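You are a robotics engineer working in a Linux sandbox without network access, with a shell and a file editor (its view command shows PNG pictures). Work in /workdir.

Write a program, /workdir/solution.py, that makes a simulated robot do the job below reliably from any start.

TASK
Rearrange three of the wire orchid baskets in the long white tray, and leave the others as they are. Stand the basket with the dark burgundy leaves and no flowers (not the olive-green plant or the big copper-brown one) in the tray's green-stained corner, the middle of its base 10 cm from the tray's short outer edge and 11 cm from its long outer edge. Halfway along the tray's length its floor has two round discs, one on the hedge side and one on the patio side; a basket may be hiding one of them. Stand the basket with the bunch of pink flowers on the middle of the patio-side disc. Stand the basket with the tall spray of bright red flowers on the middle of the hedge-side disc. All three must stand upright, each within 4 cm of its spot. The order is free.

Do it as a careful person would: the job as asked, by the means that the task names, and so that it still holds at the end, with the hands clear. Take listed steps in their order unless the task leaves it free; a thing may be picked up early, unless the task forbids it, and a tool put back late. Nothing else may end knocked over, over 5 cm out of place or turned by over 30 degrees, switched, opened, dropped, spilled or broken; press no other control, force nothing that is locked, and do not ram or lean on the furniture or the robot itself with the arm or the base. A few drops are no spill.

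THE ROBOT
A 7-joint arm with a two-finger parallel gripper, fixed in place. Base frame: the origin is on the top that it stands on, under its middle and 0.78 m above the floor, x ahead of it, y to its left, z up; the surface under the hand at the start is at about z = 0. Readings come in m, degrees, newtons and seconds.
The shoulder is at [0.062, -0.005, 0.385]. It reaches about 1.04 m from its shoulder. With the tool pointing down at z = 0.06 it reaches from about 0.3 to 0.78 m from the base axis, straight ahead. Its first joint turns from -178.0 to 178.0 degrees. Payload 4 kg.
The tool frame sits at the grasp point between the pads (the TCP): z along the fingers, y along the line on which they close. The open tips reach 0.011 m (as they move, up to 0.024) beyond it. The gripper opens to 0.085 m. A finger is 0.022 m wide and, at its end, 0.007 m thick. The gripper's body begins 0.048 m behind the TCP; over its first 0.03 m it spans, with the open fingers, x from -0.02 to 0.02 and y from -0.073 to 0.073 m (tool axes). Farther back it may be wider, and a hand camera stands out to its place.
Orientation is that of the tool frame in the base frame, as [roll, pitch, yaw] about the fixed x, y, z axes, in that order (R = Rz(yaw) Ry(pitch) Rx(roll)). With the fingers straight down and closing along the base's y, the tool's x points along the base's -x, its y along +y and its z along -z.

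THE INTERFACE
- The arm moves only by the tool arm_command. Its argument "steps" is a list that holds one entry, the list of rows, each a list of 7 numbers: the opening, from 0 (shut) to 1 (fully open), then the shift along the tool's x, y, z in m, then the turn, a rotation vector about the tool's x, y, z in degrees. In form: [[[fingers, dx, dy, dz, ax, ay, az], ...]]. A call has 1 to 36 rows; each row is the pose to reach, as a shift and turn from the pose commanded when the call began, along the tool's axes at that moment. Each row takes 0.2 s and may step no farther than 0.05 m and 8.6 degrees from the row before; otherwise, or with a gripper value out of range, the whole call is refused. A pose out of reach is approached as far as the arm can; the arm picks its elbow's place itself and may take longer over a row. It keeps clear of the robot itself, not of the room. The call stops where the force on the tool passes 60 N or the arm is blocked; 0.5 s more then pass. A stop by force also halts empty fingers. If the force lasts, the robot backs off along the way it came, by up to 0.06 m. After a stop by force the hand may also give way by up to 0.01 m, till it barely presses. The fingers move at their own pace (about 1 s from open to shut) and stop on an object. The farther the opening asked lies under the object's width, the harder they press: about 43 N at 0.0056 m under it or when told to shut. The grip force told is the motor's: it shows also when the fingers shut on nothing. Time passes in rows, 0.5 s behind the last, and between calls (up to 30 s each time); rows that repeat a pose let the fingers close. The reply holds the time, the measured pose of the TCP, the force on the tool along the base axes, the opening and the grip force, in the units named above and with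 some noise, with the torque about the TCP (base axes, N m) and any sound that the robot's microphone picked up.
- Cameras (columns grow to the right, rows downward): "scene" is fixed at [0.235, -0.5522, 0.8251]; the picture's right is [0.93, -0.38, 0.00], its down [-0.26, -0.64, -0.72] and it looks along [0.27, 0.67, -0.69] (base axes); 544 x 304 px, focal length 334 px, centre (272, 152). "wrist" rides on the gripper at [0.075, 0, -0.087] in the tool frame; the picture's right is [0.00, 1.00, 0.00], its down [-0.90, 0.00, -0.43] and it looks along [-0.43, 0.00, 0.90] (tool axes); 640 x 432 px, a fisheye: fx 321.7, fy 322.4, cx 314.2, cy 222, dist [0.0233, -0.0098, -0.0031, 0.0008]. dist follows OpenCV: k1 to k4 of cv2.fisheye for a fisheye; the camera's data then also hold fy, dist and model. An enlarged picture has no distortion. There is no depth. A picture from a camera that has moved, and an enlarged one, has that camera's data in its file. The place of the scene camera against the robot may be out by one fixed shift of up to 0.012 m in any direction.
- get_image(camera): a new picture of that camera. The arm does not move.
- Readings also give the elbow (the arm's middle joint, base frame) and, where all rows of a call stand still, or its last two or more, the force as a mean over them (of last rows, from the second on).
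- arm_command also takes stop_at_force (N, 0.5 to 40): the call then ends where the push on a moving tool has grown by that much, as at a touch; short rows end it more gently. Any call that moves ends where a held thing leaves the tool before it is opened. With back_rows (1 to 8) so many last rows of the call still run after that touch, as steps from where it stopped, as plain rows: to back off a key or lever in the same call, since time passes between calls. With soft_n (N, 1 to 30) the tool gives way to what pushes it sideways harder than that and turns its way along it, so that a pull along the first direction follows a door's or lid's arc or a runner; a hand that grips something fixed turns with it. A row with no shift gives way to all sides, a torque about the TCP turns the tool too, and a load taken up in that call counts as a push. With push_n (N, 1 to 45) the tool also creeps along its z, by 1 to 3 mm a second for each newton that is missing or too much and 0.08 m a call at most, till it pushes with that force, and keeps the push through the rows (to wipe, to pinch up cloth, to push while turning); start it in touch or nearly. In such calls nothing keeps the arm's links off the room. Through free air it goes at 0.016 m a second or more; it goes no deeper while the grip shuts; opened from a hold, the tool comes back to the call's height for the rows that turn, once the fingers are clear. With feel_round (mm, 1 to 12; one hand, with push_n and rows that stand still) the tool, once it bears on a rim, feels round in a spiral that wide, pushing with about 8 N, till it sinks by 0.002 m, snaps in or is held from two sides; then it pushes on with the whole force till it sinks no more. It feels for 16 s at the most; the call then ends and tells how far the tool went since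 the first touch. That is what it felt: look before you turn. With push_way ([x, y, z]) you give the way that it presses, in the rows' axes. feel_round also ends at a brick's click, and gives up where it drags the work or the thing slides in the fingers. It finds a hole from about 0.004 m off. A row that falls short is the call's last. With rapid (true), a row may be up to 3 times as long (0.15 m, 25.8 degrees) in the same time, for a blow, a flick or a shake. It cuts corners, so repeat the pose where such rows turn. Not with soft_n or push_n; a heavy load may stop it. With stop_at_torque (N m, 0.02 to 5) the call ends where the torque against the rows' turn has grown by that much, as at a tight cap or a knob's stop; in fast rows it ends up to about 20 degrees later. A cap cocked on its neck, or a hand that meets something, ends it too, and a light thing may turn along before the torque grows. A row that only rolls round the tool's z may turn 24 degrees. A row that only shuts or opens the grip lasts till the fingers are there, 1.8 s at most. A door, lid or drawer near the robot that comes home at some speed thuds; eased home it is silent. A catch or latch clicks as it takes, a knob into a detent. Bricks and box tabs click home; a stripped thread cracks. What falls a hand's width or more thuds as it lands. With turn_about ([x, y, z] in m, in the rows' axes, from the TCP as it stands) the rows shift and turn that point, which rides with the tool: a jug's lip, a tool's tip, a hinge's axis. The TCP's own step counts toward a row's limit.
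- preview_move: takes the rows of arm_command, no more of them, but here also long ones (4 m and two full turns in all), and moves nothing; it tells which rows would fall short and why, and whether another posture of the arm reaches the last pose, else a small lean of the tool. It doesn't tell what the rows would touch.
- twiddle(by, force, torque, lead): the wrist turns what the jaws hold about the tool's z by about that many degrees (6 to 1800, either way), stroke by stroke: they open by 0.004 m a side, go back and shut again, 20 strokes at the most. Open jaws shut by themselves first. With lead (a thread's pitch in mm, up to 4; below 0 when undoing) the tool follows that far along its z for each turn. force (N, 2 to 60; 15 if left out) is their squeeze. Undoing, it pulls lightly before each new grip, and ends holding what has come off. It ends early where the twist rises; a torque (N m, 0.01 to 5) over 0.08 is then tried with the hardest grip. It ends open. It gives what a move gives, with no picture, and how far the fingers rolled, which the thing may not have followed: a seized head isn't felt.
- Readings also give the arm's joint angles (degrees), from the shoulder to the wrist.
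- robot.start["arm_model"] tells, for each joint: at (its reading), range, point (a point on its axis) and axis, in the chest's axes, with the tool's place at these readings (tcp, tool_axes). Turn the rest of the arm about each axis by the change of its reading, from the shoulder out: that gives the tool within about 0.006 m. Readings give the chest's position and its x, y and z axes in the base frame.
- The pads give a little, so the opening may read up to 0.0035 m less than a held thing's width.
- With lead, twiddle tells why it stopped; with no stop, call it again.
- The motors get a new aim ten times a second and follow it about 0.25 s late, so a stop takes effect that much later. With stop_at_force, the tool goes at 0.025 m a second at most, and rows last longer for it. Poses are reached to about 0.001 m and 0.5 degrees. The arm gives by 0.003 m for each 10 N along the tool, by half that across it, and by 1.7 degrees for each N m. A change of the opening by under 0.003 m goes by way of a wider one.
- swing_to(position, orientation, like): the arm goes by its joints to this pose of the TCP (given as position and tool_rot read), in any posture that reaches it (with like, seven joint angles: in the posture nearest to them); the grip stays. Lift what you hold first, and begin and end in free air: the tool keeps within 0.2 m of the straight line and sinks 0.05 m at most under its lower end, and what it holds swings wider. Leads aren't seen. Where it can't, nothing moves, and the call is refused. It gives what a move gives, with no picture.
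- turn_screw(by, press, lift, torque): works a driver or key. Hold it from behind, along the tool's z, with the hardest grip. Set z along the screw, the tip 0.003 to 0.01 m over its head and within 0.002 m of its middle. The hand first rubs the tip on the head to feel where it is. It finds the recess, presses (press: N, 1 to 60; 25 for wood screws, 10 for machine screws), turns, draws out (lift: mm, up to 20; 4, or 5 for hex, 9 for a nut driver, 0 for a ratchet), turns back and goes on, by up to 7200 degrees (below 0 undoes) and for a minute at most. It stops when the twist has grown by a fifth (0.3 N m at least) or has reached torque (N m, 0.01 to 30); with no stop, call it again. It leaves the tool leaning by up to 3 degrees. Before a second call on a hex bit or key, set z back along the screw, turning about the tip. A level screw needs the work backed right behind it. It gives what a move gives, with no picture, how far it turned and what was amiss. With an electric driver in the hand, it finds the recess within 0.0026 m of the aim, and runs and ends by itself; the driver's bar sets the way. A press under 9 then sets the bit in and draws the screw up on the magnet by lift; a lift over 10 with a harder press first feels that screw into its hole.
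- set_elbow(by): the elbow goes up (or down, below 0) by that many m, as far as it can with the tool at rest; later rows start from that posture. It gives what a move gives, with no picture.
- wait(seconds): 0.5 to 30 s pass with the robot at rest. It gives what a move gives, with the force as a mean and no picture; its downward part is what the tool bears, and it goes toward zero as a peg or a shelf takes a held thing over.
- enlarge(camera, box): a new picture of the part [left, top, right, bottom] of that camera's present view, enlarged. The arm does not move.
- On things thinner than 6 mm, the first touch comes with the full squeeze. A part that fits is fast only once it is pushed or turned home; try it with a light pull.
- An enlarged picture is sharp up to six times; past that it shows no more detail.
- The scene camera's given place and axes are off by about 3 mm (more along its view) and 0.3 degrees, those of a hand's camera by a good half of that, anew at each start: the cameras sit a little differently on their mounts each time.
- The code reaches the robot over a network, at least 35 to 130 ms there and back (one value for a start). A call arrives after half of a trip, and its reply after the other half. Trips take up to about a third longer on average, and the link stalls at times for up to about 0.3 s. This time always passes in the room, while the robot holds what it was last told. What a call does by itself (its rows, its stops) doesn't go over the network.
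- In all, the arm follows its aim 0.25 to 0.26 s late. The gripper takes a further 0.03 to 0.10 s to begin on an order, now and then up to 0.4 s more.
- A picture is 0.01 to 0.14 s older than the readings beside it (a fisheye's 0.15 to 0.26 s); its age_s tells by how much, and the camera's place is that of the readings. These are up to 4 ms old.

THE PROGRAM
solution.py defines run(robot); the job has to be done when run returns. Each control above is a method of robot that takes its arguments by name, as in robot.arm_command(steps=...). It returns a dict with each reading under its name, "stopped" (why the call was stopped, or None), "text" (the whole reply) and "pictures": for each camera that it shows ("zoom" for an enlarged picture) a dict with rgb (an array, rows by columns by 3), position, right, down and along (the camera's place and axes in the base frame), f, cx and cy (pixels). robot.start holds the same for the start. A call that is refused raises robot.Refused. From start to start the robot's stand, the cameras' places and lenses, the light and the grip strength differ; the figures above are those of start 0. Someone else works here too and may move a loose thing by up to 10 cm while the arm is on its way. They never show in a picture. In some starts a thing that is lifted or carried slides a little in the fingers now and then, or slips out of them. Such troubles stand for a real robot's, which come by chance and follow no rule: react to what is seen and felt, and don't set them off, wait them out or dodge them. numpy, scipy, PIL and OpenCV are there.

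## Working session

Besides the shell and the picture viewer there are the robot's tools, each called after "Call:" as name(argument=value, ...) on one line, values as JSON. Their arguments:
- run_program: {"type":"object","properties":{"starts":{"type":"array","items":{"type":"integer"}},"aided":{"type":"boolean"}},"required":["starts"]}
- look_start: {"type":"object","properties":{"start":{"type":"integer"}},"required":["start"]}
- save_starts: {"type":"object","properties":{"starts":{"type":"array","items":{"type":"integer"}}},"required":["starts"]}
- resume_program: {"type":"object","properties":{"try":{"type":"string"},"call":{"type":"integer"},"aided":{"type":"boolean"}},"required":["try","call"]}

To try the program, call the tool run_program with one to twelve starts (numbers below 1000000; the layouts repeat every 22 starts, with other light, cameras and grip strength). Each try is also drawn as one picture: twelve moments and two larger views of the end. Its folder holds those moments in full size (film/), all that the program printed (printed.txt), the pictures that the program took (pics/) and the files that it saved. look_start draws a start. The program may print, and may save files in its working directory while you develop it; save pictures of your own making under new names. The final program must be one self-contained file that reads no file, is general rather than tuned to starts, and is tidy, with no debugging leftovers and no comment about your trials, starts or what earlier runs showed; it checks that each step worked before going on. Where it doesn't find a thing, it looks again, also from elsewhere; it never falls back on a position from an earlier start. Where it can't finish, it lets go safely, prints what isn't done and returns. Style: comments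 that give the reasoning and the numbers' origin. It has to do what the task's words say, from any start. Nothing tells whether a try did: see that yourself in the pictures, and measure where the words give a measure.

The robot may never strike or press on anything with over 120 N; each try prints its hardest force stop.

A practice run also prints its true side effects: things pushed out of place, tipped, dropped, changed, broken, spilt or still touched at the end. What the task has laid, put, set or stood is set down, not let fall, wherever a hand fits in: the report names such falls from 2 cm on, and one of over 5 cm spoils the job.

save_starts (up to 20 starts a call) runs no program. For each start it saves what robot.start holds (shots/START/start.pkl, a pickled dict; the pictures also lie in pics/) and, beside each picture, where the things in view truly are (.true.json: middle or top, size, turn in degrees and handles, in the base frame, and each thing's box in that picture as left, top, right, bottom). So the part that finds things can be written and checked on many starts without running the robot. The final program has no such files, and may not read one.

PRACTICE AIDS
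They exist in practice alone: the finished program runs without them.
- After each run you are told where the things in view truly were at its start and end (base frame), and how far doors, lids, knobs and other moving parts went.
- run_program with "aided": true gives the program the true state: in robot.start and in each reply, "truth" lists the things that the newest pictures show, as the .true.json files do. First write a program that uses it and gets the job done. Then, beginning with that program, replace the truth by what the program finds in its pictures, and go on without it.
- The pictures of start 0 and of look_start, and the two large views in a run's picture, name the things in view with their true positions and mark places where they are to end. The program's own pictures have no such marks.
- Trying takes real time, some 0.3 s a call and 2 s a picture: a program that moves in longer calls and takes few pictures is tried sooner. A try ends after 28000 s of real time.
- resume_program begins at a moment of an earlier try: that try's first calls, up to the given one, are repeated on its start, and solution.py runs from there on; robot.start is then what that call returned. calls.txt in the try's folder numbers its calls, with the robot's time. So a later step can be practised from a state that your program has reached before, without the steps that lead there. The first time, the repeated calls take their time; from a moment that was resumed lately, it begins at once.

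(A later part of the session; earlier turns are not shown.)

Call:
run_program(starts=[2,3,4,5,6,7], aided=true)

```text
start 2: the program ran to its end; ended at 116 s after 94 calls; force stops 0; side effects: none; picture: runs/011_start2/film.png
truly, at the start (base frame, m): burgundy orchid basket middle [0.633, 0.128, 0.143], turned -102.0 degrees; green tray corner top [0.35, -0.145, 0.005], turned -135.0 degrees; red velvet basket middle [0.86, 0.076, 0.134], turned -127.0 degrees; middle back tray disc top [0.748, 0.01, 0.014], turned -135.0 degrees; rose skirt basket middle [0.771, 0.279, 0.134], turned -132.0 degrees; middle front tray disc top [0.633, 0.128, 0.014], turned -135.0 degrees; dalmatian label middle [0.638, 0.158, 0.163], turned to -0.1 degrees (shut -35.0, open 50.0); burgundy orchid middle [0.614, 0.146, 0.103], turned -102.0 degrees; plant tray middle [0.701, 0.085, 0.028], turned -135.0 degrees; red velvet label middle [0.865, 0.042, 0.15], turned to -0.1 degrees (shut -35.0, open 50.0); golden fan label middle [0.868, 0.216, 0.15], turned to -0.0 degrees (shut -35.0, open 50.0); lava crumb middle [0.407, -0.189, 0.008], turned 75.0 degrees; rose skirt orchid middle [0.761, 0.302, 0.076], turned -132.0 degrees; red velvet orchid middle [0.861, 0.088, 0.149], turned -127.0 degrees; lava stone middle [0.844, 0.206, 0.049], turned 2.0 degrees; lava stone middle [0.865, 0.188, 0.049], turned 155.0 degrees
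truly, at the end (base frame, m): burgundy orchid basket middle [0.349, -0.144, 0.134], turned -135.0 degrees; green tray corner top [0.35, -0.145, 0.005], turned -135.0 degrees; red velvet basket middle [0.747, 0.006, 0.143], turned -125.0 degrees; rose skirt basket middle [0.636, 0.131, 0.143], turned -132.0 degrees; rose skirt label middle [0.63, 0.108, 0.159], turned to -0.5 degrees (shut -35.0, open 50.0); golden fan label middle [0.868, 0.216, 0.15], turned to -0.0 degrees (shut -35.0, open 50.0); red velvet label middle [0.753, -0.027, 0.159], turned to -0.5 degrees (shut -35.0, open 50.0)
truly, parts that move: dalmatian label turns from -35 (shut) to 50 (open) degrees: -0.1 at the start, -1 to -0.1 on the way, -1 at the end; red velvet label turns from -35 (shut) to 50 (open) degrees: -0.1 at the start, -0.5 to -0.1 on the way, -0.5 at the end; golden fan label turns from -35 (shut) to 50 (open) degrees: -0 at the start, -0 to -0 on the way, -0 at the end; long orchid leaf turns from -60 (shut) to 70 (open) degrees: -0 at the start, -0 to -0 on the way, -0 at the end; long orchid leaf turns from -60 (shut) to 70 (open) degrees: -0 at the start, -0 to -0 on the way, -0 at the end; long orchid leaf turns from -60 (shut) to 70 (open) degrees: 0 at the start, 0 to 0 on the way, 0 at the end; long orchid leaf turns from -60 (shut) to 70 (open) degrees: 0 at the start, 0 to 0 on the way, 0 at the end; long orchid leaf turns from -60 (shut) to 70 (open) degrees: -0 at the start, -0 to -0 on the way, -0 at the end
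hanged by as much 
left [0.349, -0.144, 0.134] y-135.0 t0 z0.004 h[0.349, -0.144, 0.228] err [-0.001  0.001]

== rose skirt basket 135 [0.771, 0.279, 0.134] y-132.0 t0 z0.004 h[0.768, 0.273, 0.228]
down 15 p=[0.7669, 0.2735, 0.2306] F=[-0.3, -0.6, 0.1] M=[-0.02, -0.04, -0.01] w=0.0852 gf=0.1 q6=36.6,67.2 st=
shut p=[0.7671, 0.2735, 0.2322] F=[-1.1, -0.6, 1.9] M=[0.02, 0.01, -0.02] w=0.0596 gf=30.8 q6=37.2,66.7 st=
up p=[0.7665, 0.2722, 0.2574] F=[0.1, -0.1, -3.7] M=[-0.04, 0.0, -0.03] w=0.0596 gf=31.0 q6=34.4,70.3 st=
     [0.77, 0.28, 0.159] y-132.0 t0 z0.029 h[0.767, 0.274, 0.253]
carry p=[0.7206, 0.2236, 0.2569] F=[-0.5, 1.0, -2.8] M=[-0.04, 0.03, 0.0] w=0.0596 gf=31.3 q6=58.1,57.8 st= 
     [0.724, 0.232, 0.159] y-132.0 t0 z0.029 h[0.721, 0.226, 0.253]
carry p=[0.6749, 0.1707, 0.2573] F=[0.4, 0.4, -3.5] M=[0.0, 0.02, 0.03] w=0.0596 gf=30.8 q6=74.9,49.0 st= 
     [0.679, 0.178, 0.159] y-132.0 t0 z0.029 h[0.676, 0.172, 0.253]
carry p=[0.6321, 0.1227, 0.2553] F=[0.2, 1.3, -2.8] M=[-0.04, -0.03, 0.01] w=0.0596 gf=30.8 q6=88.6,41.1 st= 
     [0.636, 0.131, 0.157] y-132.0 t0 z0.027 h[0.633, 0.124, 0.25]
set p=[0.6323, 0.1225, 0.2415] F=[0.2, 0.1, -2.5] M=[-0.08, -0.01, -0.01] w=0.0596 gf=31.3 q6=89.4,39.2 st=stopped in row 7:  stopped in row 7: the force on the tool changed by as much a
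left [0.636, 0.131, 0.143] y-132.0 t0 z0.013 h[0.633, 0.125, 0.237] err [0.002 0.004]

== red velvet basket 180 [0.86, 0.076, 0.134] y-127.0 t0 z0.004 h[0.875, 0.059, 0.228]
down 40 p=[0.8611, 0.0406, 0.2299] F=[0.3, -0.2, 0.2] M=[-0.03, 0.01, -0.02] w=0.0683 gf=0.1 q6=37.0,56.6 st=
shut p=[0.8617, 0.0403, 0.2302] F=[-0.5, 0.0, 0.3] M=[0.04, 0.03, -0.01] w=0.046 gf=31.2 q6=36.6,56.8 st=
up p=[0.8622, 0.041, 0.2561] F=[-1.0, -0.6, -3.4] M=[-0.11, 0.02, 0.0] w=0.046 gf=31.0 q6=34.5,59.8 st=
     [0.861, 0.075, 0.16] y-127.0 t1 z0.029 h[0.877, 0.058, 0.253]
carry p=[0.8061, 0.0078, 0.2566] F=[-1.0, 0.6, -4.4] M=[-0.12, -0.01, -0.02] w=0.046 gf=31.4 q6=54.2,51.0 st= 
     [0.804, 0.041, 0.16] y-127.0 t1 z0.029 h[0.82, 0.025, 0.253]
carry p=[0.7496, -0.0248, 0.2551] F=[-0.3, -0.1, -3.6] M=[-0.09, -0.01, -0.02] w=0.046 gf=31.9 q6=67.6,46.3 st= 
     [0.747, 0.009, 0.159] y-127.0 t1 z0.028 h[0.764, -0.007, 0.252]
set p=[0.7498, -0.0253, 0.2404] F=[0.5, 0.5, -2.1] M=[-0.03, -0.07, 0.0] w=0.046 gf=31.6 q6=68.3,44.7 st=stopped in row 8:  stopped in row 8: the force on the tool changed by as much a
left [0.747, 0.006, 0.143] y-125.0 t0 z0.013 h[0.762, -0.011, 0.237] err [-0.001 -0.004]

start 3: the program ran to its end; ended at 119 s after 94 calls; force stops 0; side effects: none; picture: runs/011_start3/film.png
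truly, at the start (base frame, m): burgundy orchid basket middle [0.668, 0.163, 0.143], turned -102.0 degrees; green tray corner top [0.385, -0.11, 0.005], turned -135.0 degrees; red velvet basket middle [0.896, 0.111, 0.134], turned -127.0 degrees; middle back tray disc top [0.783, 0.045, 0.014], turned -135.0 degrees; rose skirt basket middle [0.806, 0.314, 0.134], turned -132.0 degrees; middle front tray disc top [0.668, 0.163, 0.014], turned -135.0 degrees; long orchid leaf middle [0.332, -0.321, 0.253], turned to -0.0 degrees (shut -60.0, open 70.0); long orchid leaf middle [0.317, -0.323, 0.219], turned to -0.0 degrees (shut -60.0, open 70.0); long orchid leaf middle [0.335, -0.421, 0.291], turned to 0.0 degrees (shut -60.0, open 70.0); long orchid leaf middle [0.285, -0.327, 0.223], turned to 0.0 degrees (shut -60.0, open 70.0); long orchid leaf middle [0.253, -0.308, 0.269], turned to -0.0 degrees (shut -60.0, open 70.0); long orchid leaf middle [0.268, -0.391, 0.303], turned to -0.0 degrees (shut -60.0, open 70.0); long orchid leaf middle [0.298, -0.343, 0.187], turned to 0.0 degrees (shut -60.0, open 70.0); long orchid leaf middle [0.268, -0.339, 0.22], turned to 0.0 degrees (shut -60.0, open 70.0); long orchid leaf middle [0.297, -0.433, 0.276], turned to 0.1 degrees (shut -60.0, open 70.0); long orchid leaf middle [0.308, -0.417, 0.205], turned to 0.1 degrees (shut -60.0, open 70.0)
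truly, at the end (base frame, m): burgundy orchid basket middle [0.387, -0.111, 0.134], turned -135.0 degrees; red velvet basket middle [0.775, 0.033, 0.143], turned -127.0 degrees; middle back tray disc top [0.783, 0.045, 0.014], turned -135.0 degrees; rose skirt basket middle [0.668, 0.164, 0.143], turned -131.0 degrees; rose skirt label middle [0.662, 0.141, 0.159], turned to -0.6 degrees (shut -35.0, open 50.0); golden fan label middle [0.903, 0.252, 0.15], turned to -0.0 degrees (shut -35.0, open 50.0); red velvet label middle [0.781, 0.001, 0.159], turned to -2.0 degrees (shut -35.0, open 50.0)
truly, parts that move: long orchid leaf turns from -60 (shut) to 70 (open) degrees: -0 at the start, -0 to -0 on the way, -0 at the end; long orchid leaf turns from -60 (shut) to 70 (open) degrees: -0 at the start, -0 to -0 on the way, -0 at the end; long orchid leaf turns from -60 (shut) to 70 (open) degrees: 0 at the start, 0 to 0 on the way, 0 at the end; long orchid leaf turns from -60 (shut) to 70 (open) degrees: 0 at the start, 0 to 0 on the way, 0 at the end; long orchid leaf turns from -60 (shut) to 70 (open) degrees: -0 at the start, -0 to -0 on the way, -0 at the end; long orchid leaf turns from -60 (shut) to 70 (open) degrees: -0 at the start, -0 to -0 on the way, -0 at the end; long orchid leaf turns from -60 (shut) to 70 (open) degrees: 0 at the start, 0 to 0 on the way, 0 at the end; long orchid leaf turns from -60 (shut) to 70 (open) degrees: 0 at the start, 0 to 0 on the way, 0 at the end
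tool changed by as much 
left [0.387, -0.111, 0.134] y-135.0 t0 z0.004 h[0.387, -0.111, 0.228] err [ 0.002 -0.001]

== rose skirt basket 135 [0.806, 0.314, 0.134] y-132.0 t0 z0.004 h[0.803, 0.308, 0.228]
down 25 p=[0.8043, 0.3089, 0.2308] F=[1.2, 0.4, 0.1] M=[0.0, -0.01, -0.03] w=0.0851 gf=0.0 q6=38.0,56.0 st=
shut p=[0.8045, 0.3084, 0.2315] F=[0.0, -0.4, 1.2] M=[0.0, 0.05, 0.03] w=0.0595 gf=24.6 q6=38.1,55.9 st=
up p=[0.8046, 0.309, 0.2561] F=[0.5, 0.1, -3.4] M=[0.01, -0.03, -0.02] w=0.0595 gf=24.2 q6=35.4,59.5 st=
     [0.806, 0.316, 0.158] y-132.0 t0 z0.028 h[0.803, 0.31, 0.252]
carry p=[0.7572, 0.2576, 0.2571] F=[-0.3, -0.6, -3.5] M=[-0.03, -0.02, -0.01] w=0.0595 gf=24.9 q6=60.2,46.0 st= 
     [0.759, 0.265, 0.16] y-132.0 t0 z0.03 h[0.756, 0.259, 0.253]
carry p=[0.7123, 0.2075, 0.2564] F=[0.3, -1.1, -2.9] M=[0.0, 0.03, 0.01] w=0.0595 gf=24.2 q6=76.9,37.0 st= 
     [0.714, 0.215, 0.158] y-132.0 t0 z0.029 h[0.711, 0.209, 0.252]
carry p=[0.6654, 0.156, 0.2546] F=[0.1, 0.5, -2.6] M=[-0.02, 0.05, -0.03] w=0.0595 gf=25.0 q6=91.2,29.2 st= 
     [0.666, 0.163, 0.157] y-132.0 t0 z0.027 h[0.664, 0.158, 0.251]
set p=[0.666, 0.1563, 0.2406] F=[0.5, 0.0, -1.9] M=[-0.02, -0.03, 0.0] w=0.0595 gf=24.3 q6=92.1,26.9 st=stopped in row 7:  stopped in row 7: the force on the tool changed by as much a
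left [0.668, 0.164, 0.143] y-131.0 t0 z0.013 h[0.665, 0.158, 0.237] err [-0.001  0.002]

== red velvet basket 180 [0.896, 0.111, 0.134] y-127.0 t0 z0.004 h[0.91, 0.094, 0.228]
down 50 p=[0.8985, 0.078, 0.2321] F=[0.4, 0.3, 0.4] M=[0.02, -0.01, 0.03] w=0.0684 gf=0.0 q6=31.8,52.5 st=
shut p=[0.8983, 0.0787, 0.2325] F=[-1.5, 0.3, -0.6] M=[-0.01, 0.05, -0.03] w=0.0461 gf=24.6 q6=31.9,52.5 st=
up p=[0.8982, 0.0767, 0.2565] F=[-0.5, 0.4, -3.3] M=[-0.1, -0.02, 0.03] w=0.0461 gf=24.7 q6=30.6,54.8 st=
     [0.894, 0.106, 0.157] y-127.0 t2 z0.026 h[0.91, 0.091, 0.251]
carry p=[0.8411, 0.0449, 0.2581] F=[-0.4, 0.1, -3.4] M=[-0.13, -0.02, 0.0] w=0.0461 gf=24.4 q6=51.5,46.0 st= 
     [0.835, 0.074, 0.158] y-127.0 t3 z0.026 h[0.853, 0.06, 0.252]
carry p=[0.7834, 0.0101, 0.2563] F=[-0.9, -0.4, -4.2] M=[-0.06, -0.05, -0.02] w=0.0461 gf=24.9 q6=66.9,39.7 st= 
     [0.777, 0.037, 0.156] y-127.0 t4 z0.023 h[0.795, 0.025, 0.25]
set p=[0.7837, 0.0096, 0.2449] F=[0.6, 0.2, -1.6] M=[-0.03, -0.02, 0.02] w=0.0461 gf=24.2 q6=67.3,38.6 st=stopped in row 6:  stopped in row 6: the force on the tool changed by as much a
left [0.775, 0.033, 0.143] y-127.0 t0 z0.013 h[0.79, 0.016, 0.237] err [-0.008 -0.012]

start 4: the program ran to its end; ended at 126 s after 94 calls; force stops 0; side effects: none; picture: runs/011_start4/film.png
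truly, at the start (base frame, m): burgundy orchid basket middle [0.598, 0.093, 0.143], turned -102.0 degrees; green tray corner top [0.315, -0.18, 0.005], turned -135.0 degrees; red velvet basket middle [0.825, 0.04, 0.134], turned -127.0 degrees; middle back tray disc top [0.713, -0.025, 0.014], turned -135.0 degrees; rose skirt basket middle [0.735, 0.243, 0.134], turned -132.0 degrees; middle front tray disc top [0.598, 0.093, 0.014], turned -135.0 degrees; dalmatian label middle [0.603, 0.122, 0.163], turned to -0.1 degrees (shut -35.0, open 50.0); burgundy orchid middle [0.579, 0.111, 0.103], turned -102.0 degrees; red velvet label middle [0.83, 0.007, 0.15], turned to -0.1 degrees (shut -35.0, open 50.0); plant tray middle [0.666, 0.05, 0.028], turned -135.0 degrees; rose skirt label middle [0.729, 0.22, 0.15], turned to -0.0 degrees (shut -35.0, open 50.0); lava crumb middle [0.372, -0.224, 0.008], turned 75.0 degrees; golden fan label middle [0.832, 0.181, 0.15], turned to -0.0 degrees (shut -35.0, open 50.0); long orchid leaf middle [0.262, -0.391, 0.253], turned to -0.0 degrees (shut -60.0, open 70.0)
truly, at the end (base frame, m): burgundy orchid basket middle [0.314, -0.181, 0.134], turned -134.0 degrees; red velvet basket middle [0.703, -0.045, 0.143], turned -118.0 degrees; rose skirt basket middle [0.6, 0.093, 0.143], turned -131.0 degrees; middle front tray disc top [0.598, 0.093, 0.014], turned -135.0 degrees; rose skirt label middle [0.595, 0.07, 0.159], turned to -0.7 degrees (shut -35.0, open 50.0); golden fan label middle [0.832, 0.181, 0.15], turned to -0.0 degrees (shut -35.0, open 50.0)
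truly, parts that move: dalmatian label turns from -35 (shut) to 50 (open) degrees: -0.1 at the start, -1.4 to -0.1 on the way, -1.4 at the end; red velvet label turns from -35 (shut) to 50 (open) degrees: -0.1 at the start, -1.4 to -0.1 on the way, -1.4 at the end; rose skirt label turns from -35 (shut) to 50 (open) degrees: -0 at the start, -0.7 to -0 on the way, -0.7 at the end; golden fan label turns from -35 (shut) to 50 (open) degrees: -0 at the start, -0 to -0 on the way, -0 at the end; long orchid leaf turns from -60 (shut) to 70 (open) degrees: -0 at the start, -0 to -0 on the way, -0 at the end; long orchid leaf turns from -60 (shut) to 70 (open) degrees: -0 at the start, -0 to -0 on the way, -0 at the end; long orchid leaf turns from -60 (shut) to 70 (open) degrees: -0 at the start, -0 to -0 on the way, -0 at the end; long orchid leaf turns from -60 (shut) to 70 (open) degrees: -0 at the start, -0 to -0 on the way, -0 at the end
the tool changed by as much a
left [0.314, -0.181, 0.134] y-134.0 t0 z0.004 h[0.314, -0.181, 0.228] err [-0.001 -0.001]

== rose skirt basket 135 [0.735, 0.243, 0.134] y-132.0 t0 z0.004 h[0.732, 0.237, 0.228]
down 10 p=[0.7316, 0.2374, 0.2296] F=[0.1, 0.1, 0.4] M=[-0.02, 0.03, -0.01] w=0.0852 gf=0.1 q6=45.9,67.2 st=
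shut p=[0.7317, 0.2366, 0.2303] F=[0.4, -1.6, 0.7] M=[0.01, 0.0, -0.02] w=0.0596 gf=22.1 q6=46.0,67.1 st=
up p=[0.7314, 0.2373, 0.256] F=[-0.6, 0.7, -3.2] M=[-0.01, 0.05, 0.01] w=0.0596 gf=21.3 q6=43.1,71.1 st=
     [0.735, 0.244, 0.156] y-131.0 t1 z0.026 h[0.732, 0.239, 0.249]
carry p=[0.6861, 0.1864, 0.257] F=[0.9, 0.4, -3.0] M=[-0.03, 0.05, 0.0] w=0.0596 gf=21.9 q6=63.4,60.6 st= 
     [0.688, 0.194, 0.156] y-132.0 t1 z0.026 h[0.687, 0.189, 0.249]
carry p=[0.6407, 0.1374, 0.2549] F=[1.0, -0.3, -4.0] M=[-0.02, 0.01, -0.01] w=0.0596 gf=22.0 q6=78.5,52.8 st= 
     [0.643, 0.145, 0.155] y-132.0 t1 z0.024 h[0.641, 0.139, 0.248]
carry p=[0.5965, 0.0863, 0.2569] F=[0.6, -0.1, -2.2] M=[-0.05, 0.01, -0.03] w=0.0596 gf=21.7 q6=90.4,47.1 st= 
     [0.599, 0.094, 0.156] y-132.0 t1 z0.026 h[0.597, 0.088, 0.25]
set p=[0.5967, 0.0864, 0.2436] F=[-0.3, 0.9, -2.5] M=[-0.01, -0.01, -0.02] w=0.0596 gf=21.6 q6=91.3,45.2 st=stopped in row 7:  stopped in row 7: the force on the tool changed by as much a
left [0.6, 0.093, 0.143] y-131.0 t0 z0.013 h[0.598, 0.087, 0.237] err [0.001 0.001]

== red velvet basket 180 [0.825, 0.04, 0.134] y-127.0 t0 z0.004 h[0.839, 0.023, 0.228]
down 30 p=[0.8251, 0.006, 0.2305] F=[0.0, -0.5, 0.0] M=[-0.03, 0.02, -0.01] w=0.0685 gf=0.0 q6=38.6,63.0 st=
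shut p=[0.8252, 0.0055, 0.2311] F=[0.1, -0.6, 1.4] M=[0.02, 0.01, 0.02] w=0.046 gf=22.6 q6=38.6,63.1 st=
up p=[0.8248, 0.0061, 0.2563] F=[-0.3, 0.0, -3.7] M=[-0.08, -0.01, 0.0] w=0.046 gf=21.6 q6=37.0,65.6 st=
     [0.82, 0.032, 0.156] y-127.0 t6 z0.021 h[0.839, 0.023, 0.25]
carry p=[0.7702, -0.027, 0.2568] F=[0.0, 0.3, -3.1] M=[-0.07, -0.03, 0.01] w=0.046 gf=21.5 q6=54.9,57.9 st= 
     [0.764, -0.001, 0.157] y-127.0 t6 z0.023 h[0.784, -0.01, 0.251]
carry p=[0.7131, -0.0596, 0.2558] F=[0.2, -0.5, -3.1] M=[-0.03, -0.05, 0.0] w=0.046 gf=21.5 q6=68.7,52.3 st= 
     [0.706, -0.036, 0.153] y-125.0 t7 z0.017 h[0.726, -0.043, 0.247]
set p=[0.714, -0.06, 0.2495] F=[-1.1, 0.9, -1.9] M=[0.02, 0.01, 0.02] w=0.046 gf=21.6 q6=68.6,52.0 st=stopped in row 4:  stopped in row 4: the force on the tool changed by as much a
left [0.703, -0.045, 0.143] y-118.0 t0 z0.013 h[0.72, -0.06, 0.237] err [-0.01 -0.02]

start 5: the program ran to its end; ended at 117 s after 94 calls; force stops 0; side effects: none; picture: runs/011_start5/film.png
truly, at the start (base frame, m): burgundy orchid basket middle [0.633, 0.128, 0.143], turned -102.0 degrees; green tray corner top [0.35, -0.145, 0.005], turned -135.0 degrees; red velvet basket middle [0.86, 0.076, 0.134], turned -127.0 degrees; middle back tray disc top [0.748, 0.01, 0.014], turned -135.0 degrees; rose skirt basket middle [0.771, 0.279, 0.134], turned -132.0 degrees; middle front tray disc top [0.633, 0.128, 0.014], turned -135.0 degrees; dalmatian label middle [0.638, 0.158, 0.163], turned to -0.1 degrees (shut -35.0, open 50.0); lava crumb middle [0.407, -0.189, 0.008], turned 75.0 degrees; long orchid leaf middle [0.297, -0.356, 0.253], turned to -0.0 degrees (shut -60.0, open 70.0); burgundy orchid middle [0.614, 0.146, 0.103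], turned -102.0 degrees; long orchid leaf middle [0.281, -0.358, 0.219], turned to -0.0 degrees (shut -60.0, open 70.0); plant tray middle [0.701, 0.085, 0.028], turned -135.0 degrees; long orchid leaf middle [0.25, -0.362, 0.223], turned to 0.0 degrees (shut -60.0, open 70.0); red velvet label middle [0.865, 0.042, 0.15], turned to -0.1 degrees (shut -35.0, open 50.0); long orchid leaf middle [0.263, -0.378, 0.187], turned to 0.0 degrees (shut -60.0, open 70.0)
truly, at the end (base frame, m): burgundy orchid basket middle [0.35, -0.146, 0.134], turned -136.0 degrees; red velvet basket middle [0.741, -0.002, 0.143], turned -122.0 degrees; middle back tray disc top [0.748, 0.01, 0.014], turned -135.0 degrees; rose skirt basket middle [0.633, 0.127, 0.143], turned -131.0 degrees; rose skirt label middle [0.628, 0.105, 0.159], turned to -0.7 degrees (shut -35.0, open 50.0); golden fan label middle [0.868, 0.216, 0.15], turned to -0.0 degrees (shut -35.0, open 50.0); red velvet label middle [0.749, -0.033, 0.159], turned to -1.7 degrees (shut -35.0, open 50.0)
truly, parts that move: dalmatian label turns from -35 (shut) to 50 (open) degrees: -0.1 at the start, -1.5 to -0.1 on the way, -1.5 at the end; long orchid leaf turns from -60 (shut) to 70 (open) degrees: -0 at the start, -0 to -0 on the way, -0 at the end; long orchid leaf turns from -60 (shut) to 70 (open) degrees: -0 at the start, -0 to -0 on the way, -0 at the end; long orchid leaf turns from -60 (shut) to 70 (open) degrees: 0 at the start, 0 to 0 on the way, 0 at the end; red velvet label turns from -35 (shut) to 50 (open) degrees: -0.1 at the start, -1.7 to -0.1 on the way, -1.7 at the end; long orchid leaf turns from -60 (shut) to 70 (open) degrees: 0 at the start, 0 to 0 on the way, 0 at the end; long orchid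 leaf turns from -60 (shut) to 70 (open) degrees: -0 at the start, -0 to -0 on the way, -0 at the end; long orchid leaf turns from -60 (shut) to 70 (open) degrees: 0 at the start, 0 to 0 on the way, 0 at the end
 by as much 
left [0.35, -0.146, 0.134] y-136.0 t0 z0.004 h[0.35, -0.146, 0.228] err [ 0.    -0.001]

== rose skirt basket 135 [0.771, 0.279, 0.134] y-132.0 t0 z0.004 h[0.768, 0.273, 0.228]
down 15 p=[0.7681, 0.2732, 0.2305] F=[-0.1, -0.8, -0.3] M=[-0.03, 0.02, -0.03] w=0.0851 gf=0.1 q6=37.8,65.9 st=
shut p=[0.7682, 0.2737, 0.2308] F=[-0.6, -0.8, 0.1] M=[0.02, 0.03, 0.02] w=0.0596 gf=32.4 q6=37.8,65.8 st=
up p=[0.7665, 0.2738, 0.2571] F=[-0.4, -0.2, -2.7] M=[-0.02, 0.02, -0.02] w=0.0596 gf=32.8 q6=34.3,70.3 st=
     [0.769, 0.281, 0.16] y-132.0 t0 z0.03 h[0.767, 0.276, 0.254]
carry p=[0.7217, 0.2234, 0.2573] F=[-0.2, -0.1, -3.6] M=[-0.04, -0.01, 0.02] w=0.0596 gf=32.5 q6=58.0,57.7 st= 
     [0.724, 0.231, 0.16] y-132.0 t1 z0.03 h[0.722, 0.225, 0.254]
carry p=[0.6763, 0.1724, 0.2569] F=[-0.2, 0.7, -3.1] M=[-0.05, 0.0, -0.04] w=0.0596 gf=32.4 q6=74.5,49.1 st= 
     [0.678, 0.179, 0.16] y-132.0 t1 z0.029 h[0.676, 0.174, 0.253]
carry p=[0.6306, 0.1205, 0.2569] F=[-0.4, -0.8, -3.5] M=[0.0, 0.08, 0.03] w=0.0596 gf=32.4 q6=88.2,42.1 st= 
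     [0.632, 0.128, 0.16] y-132.0 t1 z0.029 h[0.631, 0.122, 0.253]
set p=[0.6304, 0.121, 0.2404] F=[-0.5, 1.1, -3.4] M=[-0.07, 0.0, -0.01] w=0.0596 gf=32.4 q6=89.3,39.6 st=stopped in row 8:  stopped in row 8: the force on the tool changed by as much a
left [0.633, 0.127, 0.143] y-131.0 t0 z0.013 h[0.63, 0.121, 0.237] err [-0.001 -0.   ]

== red velvet basket 180 [0.86, 0.076, 0.134] y-127.0 t0 z0.004 h[0.875, 0.059, 0.228]
down 40 p=[0.8618, 0.0431, 0.2313] F=[0.4, 0.4, 0.2] M=[0.02, 0.0, -0.01] w=0.0686 gf=0.1 q6=36.4,57.0 st=
shut p=[0.8622, 0.0428, 0.2319] F=[-0.6, 0.2, 0.6] M=[-0.03, -0.01, -0.04] w=0.0463 gf=32.2 q6=35.8,57.5 st=
up p=[0.8617, 0.0423, 0.2571] F=[0.9, 0.0, -5.0] M=[-0.03, -0.06, -0.01] w=0.0455 gf=31.6 q6=35.3,59.1 st=
     [0.856, 0.069, 0.154] y-124.0 t4 z0.021 h[0.873, 0.058, 0.249]
carry p=[0.8057, 0.0092, 0.2571] F=[0.8, -0.6, -3.5] M=[-0.1, -0.05, -0.01] w=0.0455 gf=31.4 q6=54.0,51.2 st= 
     [0.799, 0.036, 0.155] y-124.0 t4 z0.022 h[0.817, 0.025, 0.249]
carry p=[0.7503, -0.0251, 0.2572] F=[-1.0, -0.1, -3.8] M=[-0.09, 0.02, -0.03] w=0.0455 gf=31.4 q6=67.7,46.2 st= 
     [0.744, 0.001, 0.155] y-124.0 t4 z0.022 h[0.761, -0.01, 0.249]
set p=[0.75, -0.0251, 0.2471] F=[-0.5, 0.3, -2.6] M=[0.0, -0.01, -0.01] w=0.0455 gf=31.6 q6=68.0,45.3 st=stopped in row 6:  stopped in row 6: the force on the tool changed by as much a
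left [0.741, -0.002, 0.143] y-122.0 t0 z0.013 h[0.757, -0.018, 0.237] err [-0.007 -0.012]

start 6: the program ran to its end; ended at 118 s after 94 calls; force stops 0; side effects: none; picture: runs/011_start6/film.png
truly, at the start (base frame, m): burgundy orchid basket middle [0.668, 0.163, 0.143], turned -102.0 degrees; green tray corner top [0.385, -0.11, 0.005], turned -135.0 degrees; red velvet basket middle [0.896, 0.111, 0.134], turned -127.0 degrees; middle back tray disc top [0.783, 0.045, 0.014], turned -135.0 degrees; rose skirt basket middle [0.806, 0.314, 0.134], turned -132.0 degrees; middle front tray disc top [0.668, 0.163, 0.014], turned -135.0 degrees; dalmatian label middle [0.673, 0.193, 0.163], turned to -0.1 degrees (shut -35.0, open 50.0); burgundy orchid middle [0.65, 0.182, 0.103], turned -102.0 degrees; rose skirt label middle [0.8, 0.291, 0.15], turned to -0.0 degrees (shut -35.0, open 50.0); plant tray middle [0.736, 0.121, 0.028], turned -135.0 degrees
truly, at the end (base frame, m): burgundy orchid basket middle [0.386, -0.11, 0.134], turned -135.0 degrees; red velvet basket middle [0.772, 0.029, 0.143], turned -125.0 degrees; middle back tray disc top [0.783, 0.045, 0.014], turned -135.0 degrees; rose skirt basket middle [0.669, 0.165, 0.143], turned -132.0 degrees; middle front tray disc top [0.668, 0.163, 0.014], turned -135.0 degrees; rose skirt label middle [0.664, 0.142, 0.159], turned to -0.9 degrees (shut -35.0, open 50.0); golden fan label middle [0.903, 0.252, 0.15], turned to -0.0 degrees (shut -35.0, open 50.0); red velvet label middle [0.781, -0.001, 0.158], turned to -4.1 degrees (shut -35.0, open 50.0)
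truly, parts that move: dalmatian label turns from -35 (shut) to 50 (open) degrees: -0.1 at the start, -0.8 to -0.1 on the way, -0.8 at the end; rose skirt label turns from -35 (shut) to 50 (open) degrees: -0 at the start, -0.9 to -0 on the way, -0.9 at the end; long orchid leaf turns from -60 (shut) to 70 (open) degrees: -0 at the start, -0 to -0 on the way, -0 at the end; long orchid leaf turns from -60 (shut) to 70 (open) degrees: -0 at the start, -0 to -0 on the way, -0 at the end; long orchid leaf turns from -60 (shut) to 70 (open) degrees: -0 at the start, -0 to -0 on the way, -0 at the end; long orchid leaf turns from -60 (shut) to 70 (open) degrees: 0 at the start, 0 to 0 on the way, 0 at the end; long orchid leaf turns from -60 (shut) to 70 (open) degrees: 0 at the start, 0 to 0 on the way, 0 at the end; long orchid leaf turns from -60 (shut) to 70 (open) degrees: 0 at the start, 0 to 0 on the way, 0 at the end
e tool changed by as much 
left [0.386, -0.11, 0.134] y-135.0 t0 z0.004 h[0.386, -0.11, 0.228] err [0.001 0.   ]

== rose skirt basket 135 [0.806, 0.314, 0.134] y-132.0 t0 z0.004 h[0.803, 0.308, 0.228]
down 25 p=[0.8013, 0.3089, 0.2292] F=[-0.5, 0.4, -0.8] M=[-0.02, 0.03, 0.0] w=0.0849 gf=0.0 q6=39.9,54.7 st=
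shut p=[0.8011, 0.3084, 0.2298] F=[0.7, 0.0, 1.4] M=[0.0, 0.01, -0.04] w=0.0596 gf=21.7 q6=40.0,54.6 st=
up p=[0.8008, 0.3099, 0.255] F=[-0.3, 0.0, -3.3] M=[-0.02, 0.0, 0.01] w=0.0596 gf=22.0 q6=36.5,59.0 st=
     [0.806, 0.318, 0.159] y-132.0 t0 z0.029 h[0.803, 0.312, 0.253]
carry p=[0.7572, 0.2582, 0.2555] F=[0.3, -0.6, -3.5] M=[-0.06, 0.01, 0.0] w=0.0596 gf=21.7 q6=59.6,46.7 st= 
     [0.761, 0.266, 0.16] y-132.0 t1 z0.029 h[0.759, 0.26, 0.253]
carry p=[0.7099, 0.2073, 0.2554] F=[-0.3, 0.0, -4.2] M=[-0.03, 0.03, -0.01] w=0.0596 gf=21.8 q6=77.6,36.4 st= 
     [0.714, 0.216, 0.159] y-131.0 t1 z0.029 h[0.712, 0.209, 0.253]
carry p=[0.6652, 0.1544, 0.2547] F=[0.9, -0.2, -4.2] M=[-0.04, 0.04, -0.01] w=0.0596 gf=22.0 q6=91.5,28.7 st= 
     [0.67, 0.163, 0.159] y-132.0 t0 z0.029 h[0.667, 0.156, 0.253]
set p=[0.6655, 0.1561, 0.239] F=[0.2, 0.9, -2.6] M=[-0.05, 0.03, 0.0] w=0.0596 gf=21.6 q6=92.2,26.6 st=stopped in row 7:  stopped in row 7: the force on the tool changed by as much a
left [0.669, 0.165, 0.143] y-132.0 t0 z0.013 h[0.666, 0.159, 0.237] err [0.    0.003]

== red velvet basket 180 [0.896, 0.111, 0.134] y-127.0 t0 z0.004 h[0.91, 0.094, 0.228]
down 50 p=[0.8964, 0.0751, 0.2309] F=[-0.1, -0.4, 0.4] M=[0.02, -0.01, 0.01] w=0.0684 gf=0.0 q6=33.2,51.7 st=
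shut p=[0.896, 0.0753, 0.2307] F=[0.1, 0.1, 0.9] M=[-0.05, -0.01, 0.05] w=0.0463 gf=21.5 q6=33.5,51.5 st=
up p=[0.8953, 0.0758, 0.2564] F=[0.0, 1.0, -3.3] M=[-0.04, -0.05, -0.01] w=0.0463 gf=21.4 q6=31.5,54.6 st=
     [0.889, 0.103, 0.157] y-126.0 t6 z0.023 h[0.909, 0.094, 0.251]
carry p=[0.8399, 0.0426, 0.2564] F=[0.4, 0.2, -3.8] M=[-0.08, -0.05, 0.01] w=0.0463 gf=21.8 q6=52.3,45.2 st= 
     [0.833, 0.07, 0.157] y-127.0 t6 z0.023 h[0.854, 0.061, 0.251]
carry p=[0.7833, 0.0108, 0.2578] F=[0.1, -0.4, -3.5] M=[-0.08, -0.04, 0.03] w=0.0463 gf=21.8 q6=66.8,40.0 st= 
     [0.777, 0.038, 0.158] y-127.0 t6 z0.024 h[0.797, 0.029, 0.252]
set p=[0.7839, 0.0102, 0.2454] F=[-0.3, -0.6, -2.1] M=[-0.04, -0.08, 0.01] w=0.0463 gf=21.3 q6=67.0,39.0 st=stopped in row 6:  stopped in row 6: the force on the tool changed by as much a
left [0.772, 0.029, 0.143] y-125.0 t0 z0.013 h[0.787, 0.012, 0.237] err [-0.011 -0.016]

start 7: the program ran to its end; ended at 122 s after 94 calls; force stops 0; side effects: none; picture: runs/011_start7/film.png
truly, at the start (base frame, m): burgundy orchid basket middle [0.597, 0.093, 0.143], turned -102.0 degrees; green tray corner top [0.315, -0.18, 0.005], turned -135.0 degrees; red velvet basket middle [0.825, 0.041, 0.134], turned -127.0 degrees; middle back tray disc top [0.713, -0.025, 0.014], turned -135.0 degrees; rose skirt basket middle [0.735, 0.243, 0.134], turned -132.0 degrees; middle front tray disc top [0.597, 0.093, 0.014], turned -135.0 degrees; dalmatian label middle [0.603, 0.122, 0.163], turned to -0.1 degrees (shut -35.0, open 50.0); red velvet label middle [0.83, 0.007, 0.15], turned to -0.1 degrees (shut -35.0, open 50.0); burgundy orchid middle [0.579, 0.111, 0.103], turned -102.0 degrees; long orchid leaf middle [0.262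, -0.391, 0.253], turned to -0.0 degrees (shut -60.0, open 70.0); lava crumb middle [0.372, -0.224, 0.008], turned 75.0 degrees; plant tray middle [0.666, 0.05, 0.028], turned -135.0 degrees; long orchid leaf middle [0.246, -0.394, 0.219], turned to -0.0 degrees (shut -60.0, open 70.0); long orchid leaf middle [0.215, -0.397, 0.223], turned to 0.0 degrees (shut -60.0, open 70.0); long orchid leaf middle [0.183, -0.379, 0.269], turned to -0.0 degrees (shut -60.0, open 70.0)
truly, at the end (base frame, m): burgundy orchid basket middle [0.315, -0.181, 0.134], turned -135.0 degrees; red velvet basket middle [0.708, -0.032, 0.143], turned -126.0 degrees; middle back tray disc top [0.713, -0.025, 0.014], turned -135.0 degrees; rose skirt basket middle [0.6, 0.092, 0.143], turned -126.0 degrees; middle front tray disc top [0.597, 0.093, 0.014], turned -135.0 degrees; rose skirt label middle [0.596, 0.07, 0.158], turned to -1.4 degrees (shut -35.0, open 50.0); golden fan label middle [0.832, 0.181, 0.15], turned to -0.0 degrees (shut -35.0, open 50.0); red velvet label middle [0.714, -0.065, 0.159], turned to -1.4 degrees (shut -35.0, open 50.0)
truly, parts that move: dalmatian label turns from -35 (shut) to 50 (open) degrees: -0.1 at the start, -1.4 to -0.1 on the way, -1.4 at the end; red velvet label turns from -35 (shut) to 50 (open) degrees: -0.1 at the start, -1.4 to -0.1 on the way, -1.4 at the end; long orchid leaf turns from -60 (shut) to 70 (open) degrees: -0 at the start, -0 to -0 on the way, -0 at the end; long orchid leaf turns from -60 (shut) to 70 (open) degrees: -0 at the start, -0 to -0 on the way, -0 at the end; long orchid leaf turns from -60 (shut) to 70 (open) degrees: 0 at the start, 0 to 0 on the way, 0 at the end; long orchid leaf turns from -60 (shut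) to 70 (open) degrees: -0 at the start, -0 to -0 on the way, -0 at the end; long orchid leaf turns from -60 (shut) to 70 (open) degrees: -0 at the start, -0 to -0 on the way, -0 at the end; long orchid leaf turns from -60 (shut) to 70 (open) degrees: 0 at the start, 0 to 0 on the way, 0 at the end
l changed by as much 
left [0.315, -0.181, 0.134] y-135.0 t0 z0.004 h[0.315, -0.181, 0.228] err [ 0.    -0.001]

== rose skirt basket 135 [0.735, 0.243, 0.134] y-132.0 t0 z0.004 h[0.732, 0.237, 0.228]
down 10 p=[0.7305, 0.2388, 0.2321] F=[0.2, -0.5, -0.8] M=[0.0, -0.02, 0.01] w=0.0845 gf=0.0 q6=44.9,74.1 st=
shut p=[0.7307, 0.2384, 0.2325] F=[-0.4, -0.2, 0.5] M=[0.02, -0.01, -0.01] w=0.0595 gf=24.9 q6=44.9,74.2 st=
up p=[0.7314, 0.2392, 0.2565] F=[0.4, -0.9, -3.5] M=[-0.04, 0.0, 0.0] w=0.0595 gf=24.4 q6=41.8,77.5 st=
     [0.736, 0.247, 0.158] y-131.0 t0 z0.029 h[0.733, 0.241, 0.252]
carry p=[0.6848, 0.1877, 0.255] F=[-0.4, 0.9, -3.3] M=[-0.02, -0.01, -0.01] w=0.0595 gf=24.3 q6=62.9,68.7 st= 
     [0.689, 0.195, 0.157] y-132.0 t0 z0.027 h[0.686, 0.19, 0.25]
carry p=[0.6403, 0.1361, 0.2578] F=[0.0, -0.1, -3.2] M=[-0.01, -0.02, -0.01] w=0.0595 gf=25.0 q6=77.6,62.8 st= 
     [0.645, 0.144, 0.159] y-131.0 t0 z0.03 h[0.642, 0.138, 0.253]
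carry p=[0.5972, 0.0881, 0.2568] F=[0.1, 0.2, -3.2] M=[-0.04, 0.02, 0.04] w=0.0595 gf=24.4 q6=89.4,57.0 st= 
     [0.6, 0.094, 0.152] y-129.0 t1 z0.021 h[0.598, 0.09, 0.245]
set p=[0.5972, 0.0879, 0.2493] F=[0.0, 0.1, -1.8] M=[0.0, 0.02, 0.02] w=0.0595 gf=24.7 q6=90.0,55.9 st=stopped in row 4:  stopped in row 4: the force on the tool changed by as much a
left [0.6, 0.092, 0.143] y-126.0 t0 z0.013 h[0.597, 0.086, 0.237] err [ 0.001 -0.   ]

== red velvet basket 180 [0.825, 0.041, 0.134] y-127.0 t0 z0.004 h[0.839, 0.023, 0.228]
down 30 p=[0.8251, 0.0052, 0.2303] F=[0.1, 0.7, 0.7] M=[0.03, -0.01, 0.0] w=0.0684 gf=0.1 q6=38.7,67.7 st=
shut p=[0.8254, 0.0048, 0.2308] F=[0.6, -1.4, -0.1] M=[-0.07, -0.17, -0.01] w=0.046 gf=24.8 q6=38.2,68.1 st=
up p=[0.8273, 0.0042, 0.2596] F=[0.1, -0.6, -3.6] M=[-0.12, 0.01, 0.02] w=0.046 gf=24.7 q6=34.0,72.1 st=
     [0.825, 0.038, 0.162] y-127.0 t2 z0.031 h[0.842, 0.023, 0.256]
carry p=[0.7708, -0.0289, 0.2587] F=[-0.5, -0.8, -3.7] M=[-0.08, 0.0, 0.04] w=0.046 gf=24.3 q6=53.8,65.4 st= 
     [0.768, 0.004, 0.16] y-127.0 t3 z0.029 h[0.785, -0.011, 0.254]
carry p=[0.7119, -0.061, 0.2579] F=[0.4, -0.5, -4.1] M=[-0.11, 0.0, -0.01] w=0.046 gf=23.9 q6=68.5,60.7 st= 
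     [0.709, -0.029, 0.16] y-127.0 t3 z0.028 h[0.727, -0.043, 0.253]
set p=[0.7128, -0.0603, 0.2431] F=[-0.5, 0.4, -2.1] M=[0.03, -0.02, 0.05] w=0.046 gf=24.6 q6=69.9,58.4 st=stopped in row 8:  stopped in row 8: the force on the tool changed by as much a
left [0.708, -0.032, 0.143] y-126.0 t0 z0.013 h[0.723, -0.049, 0.237] err [-0.005 -0.007]
```

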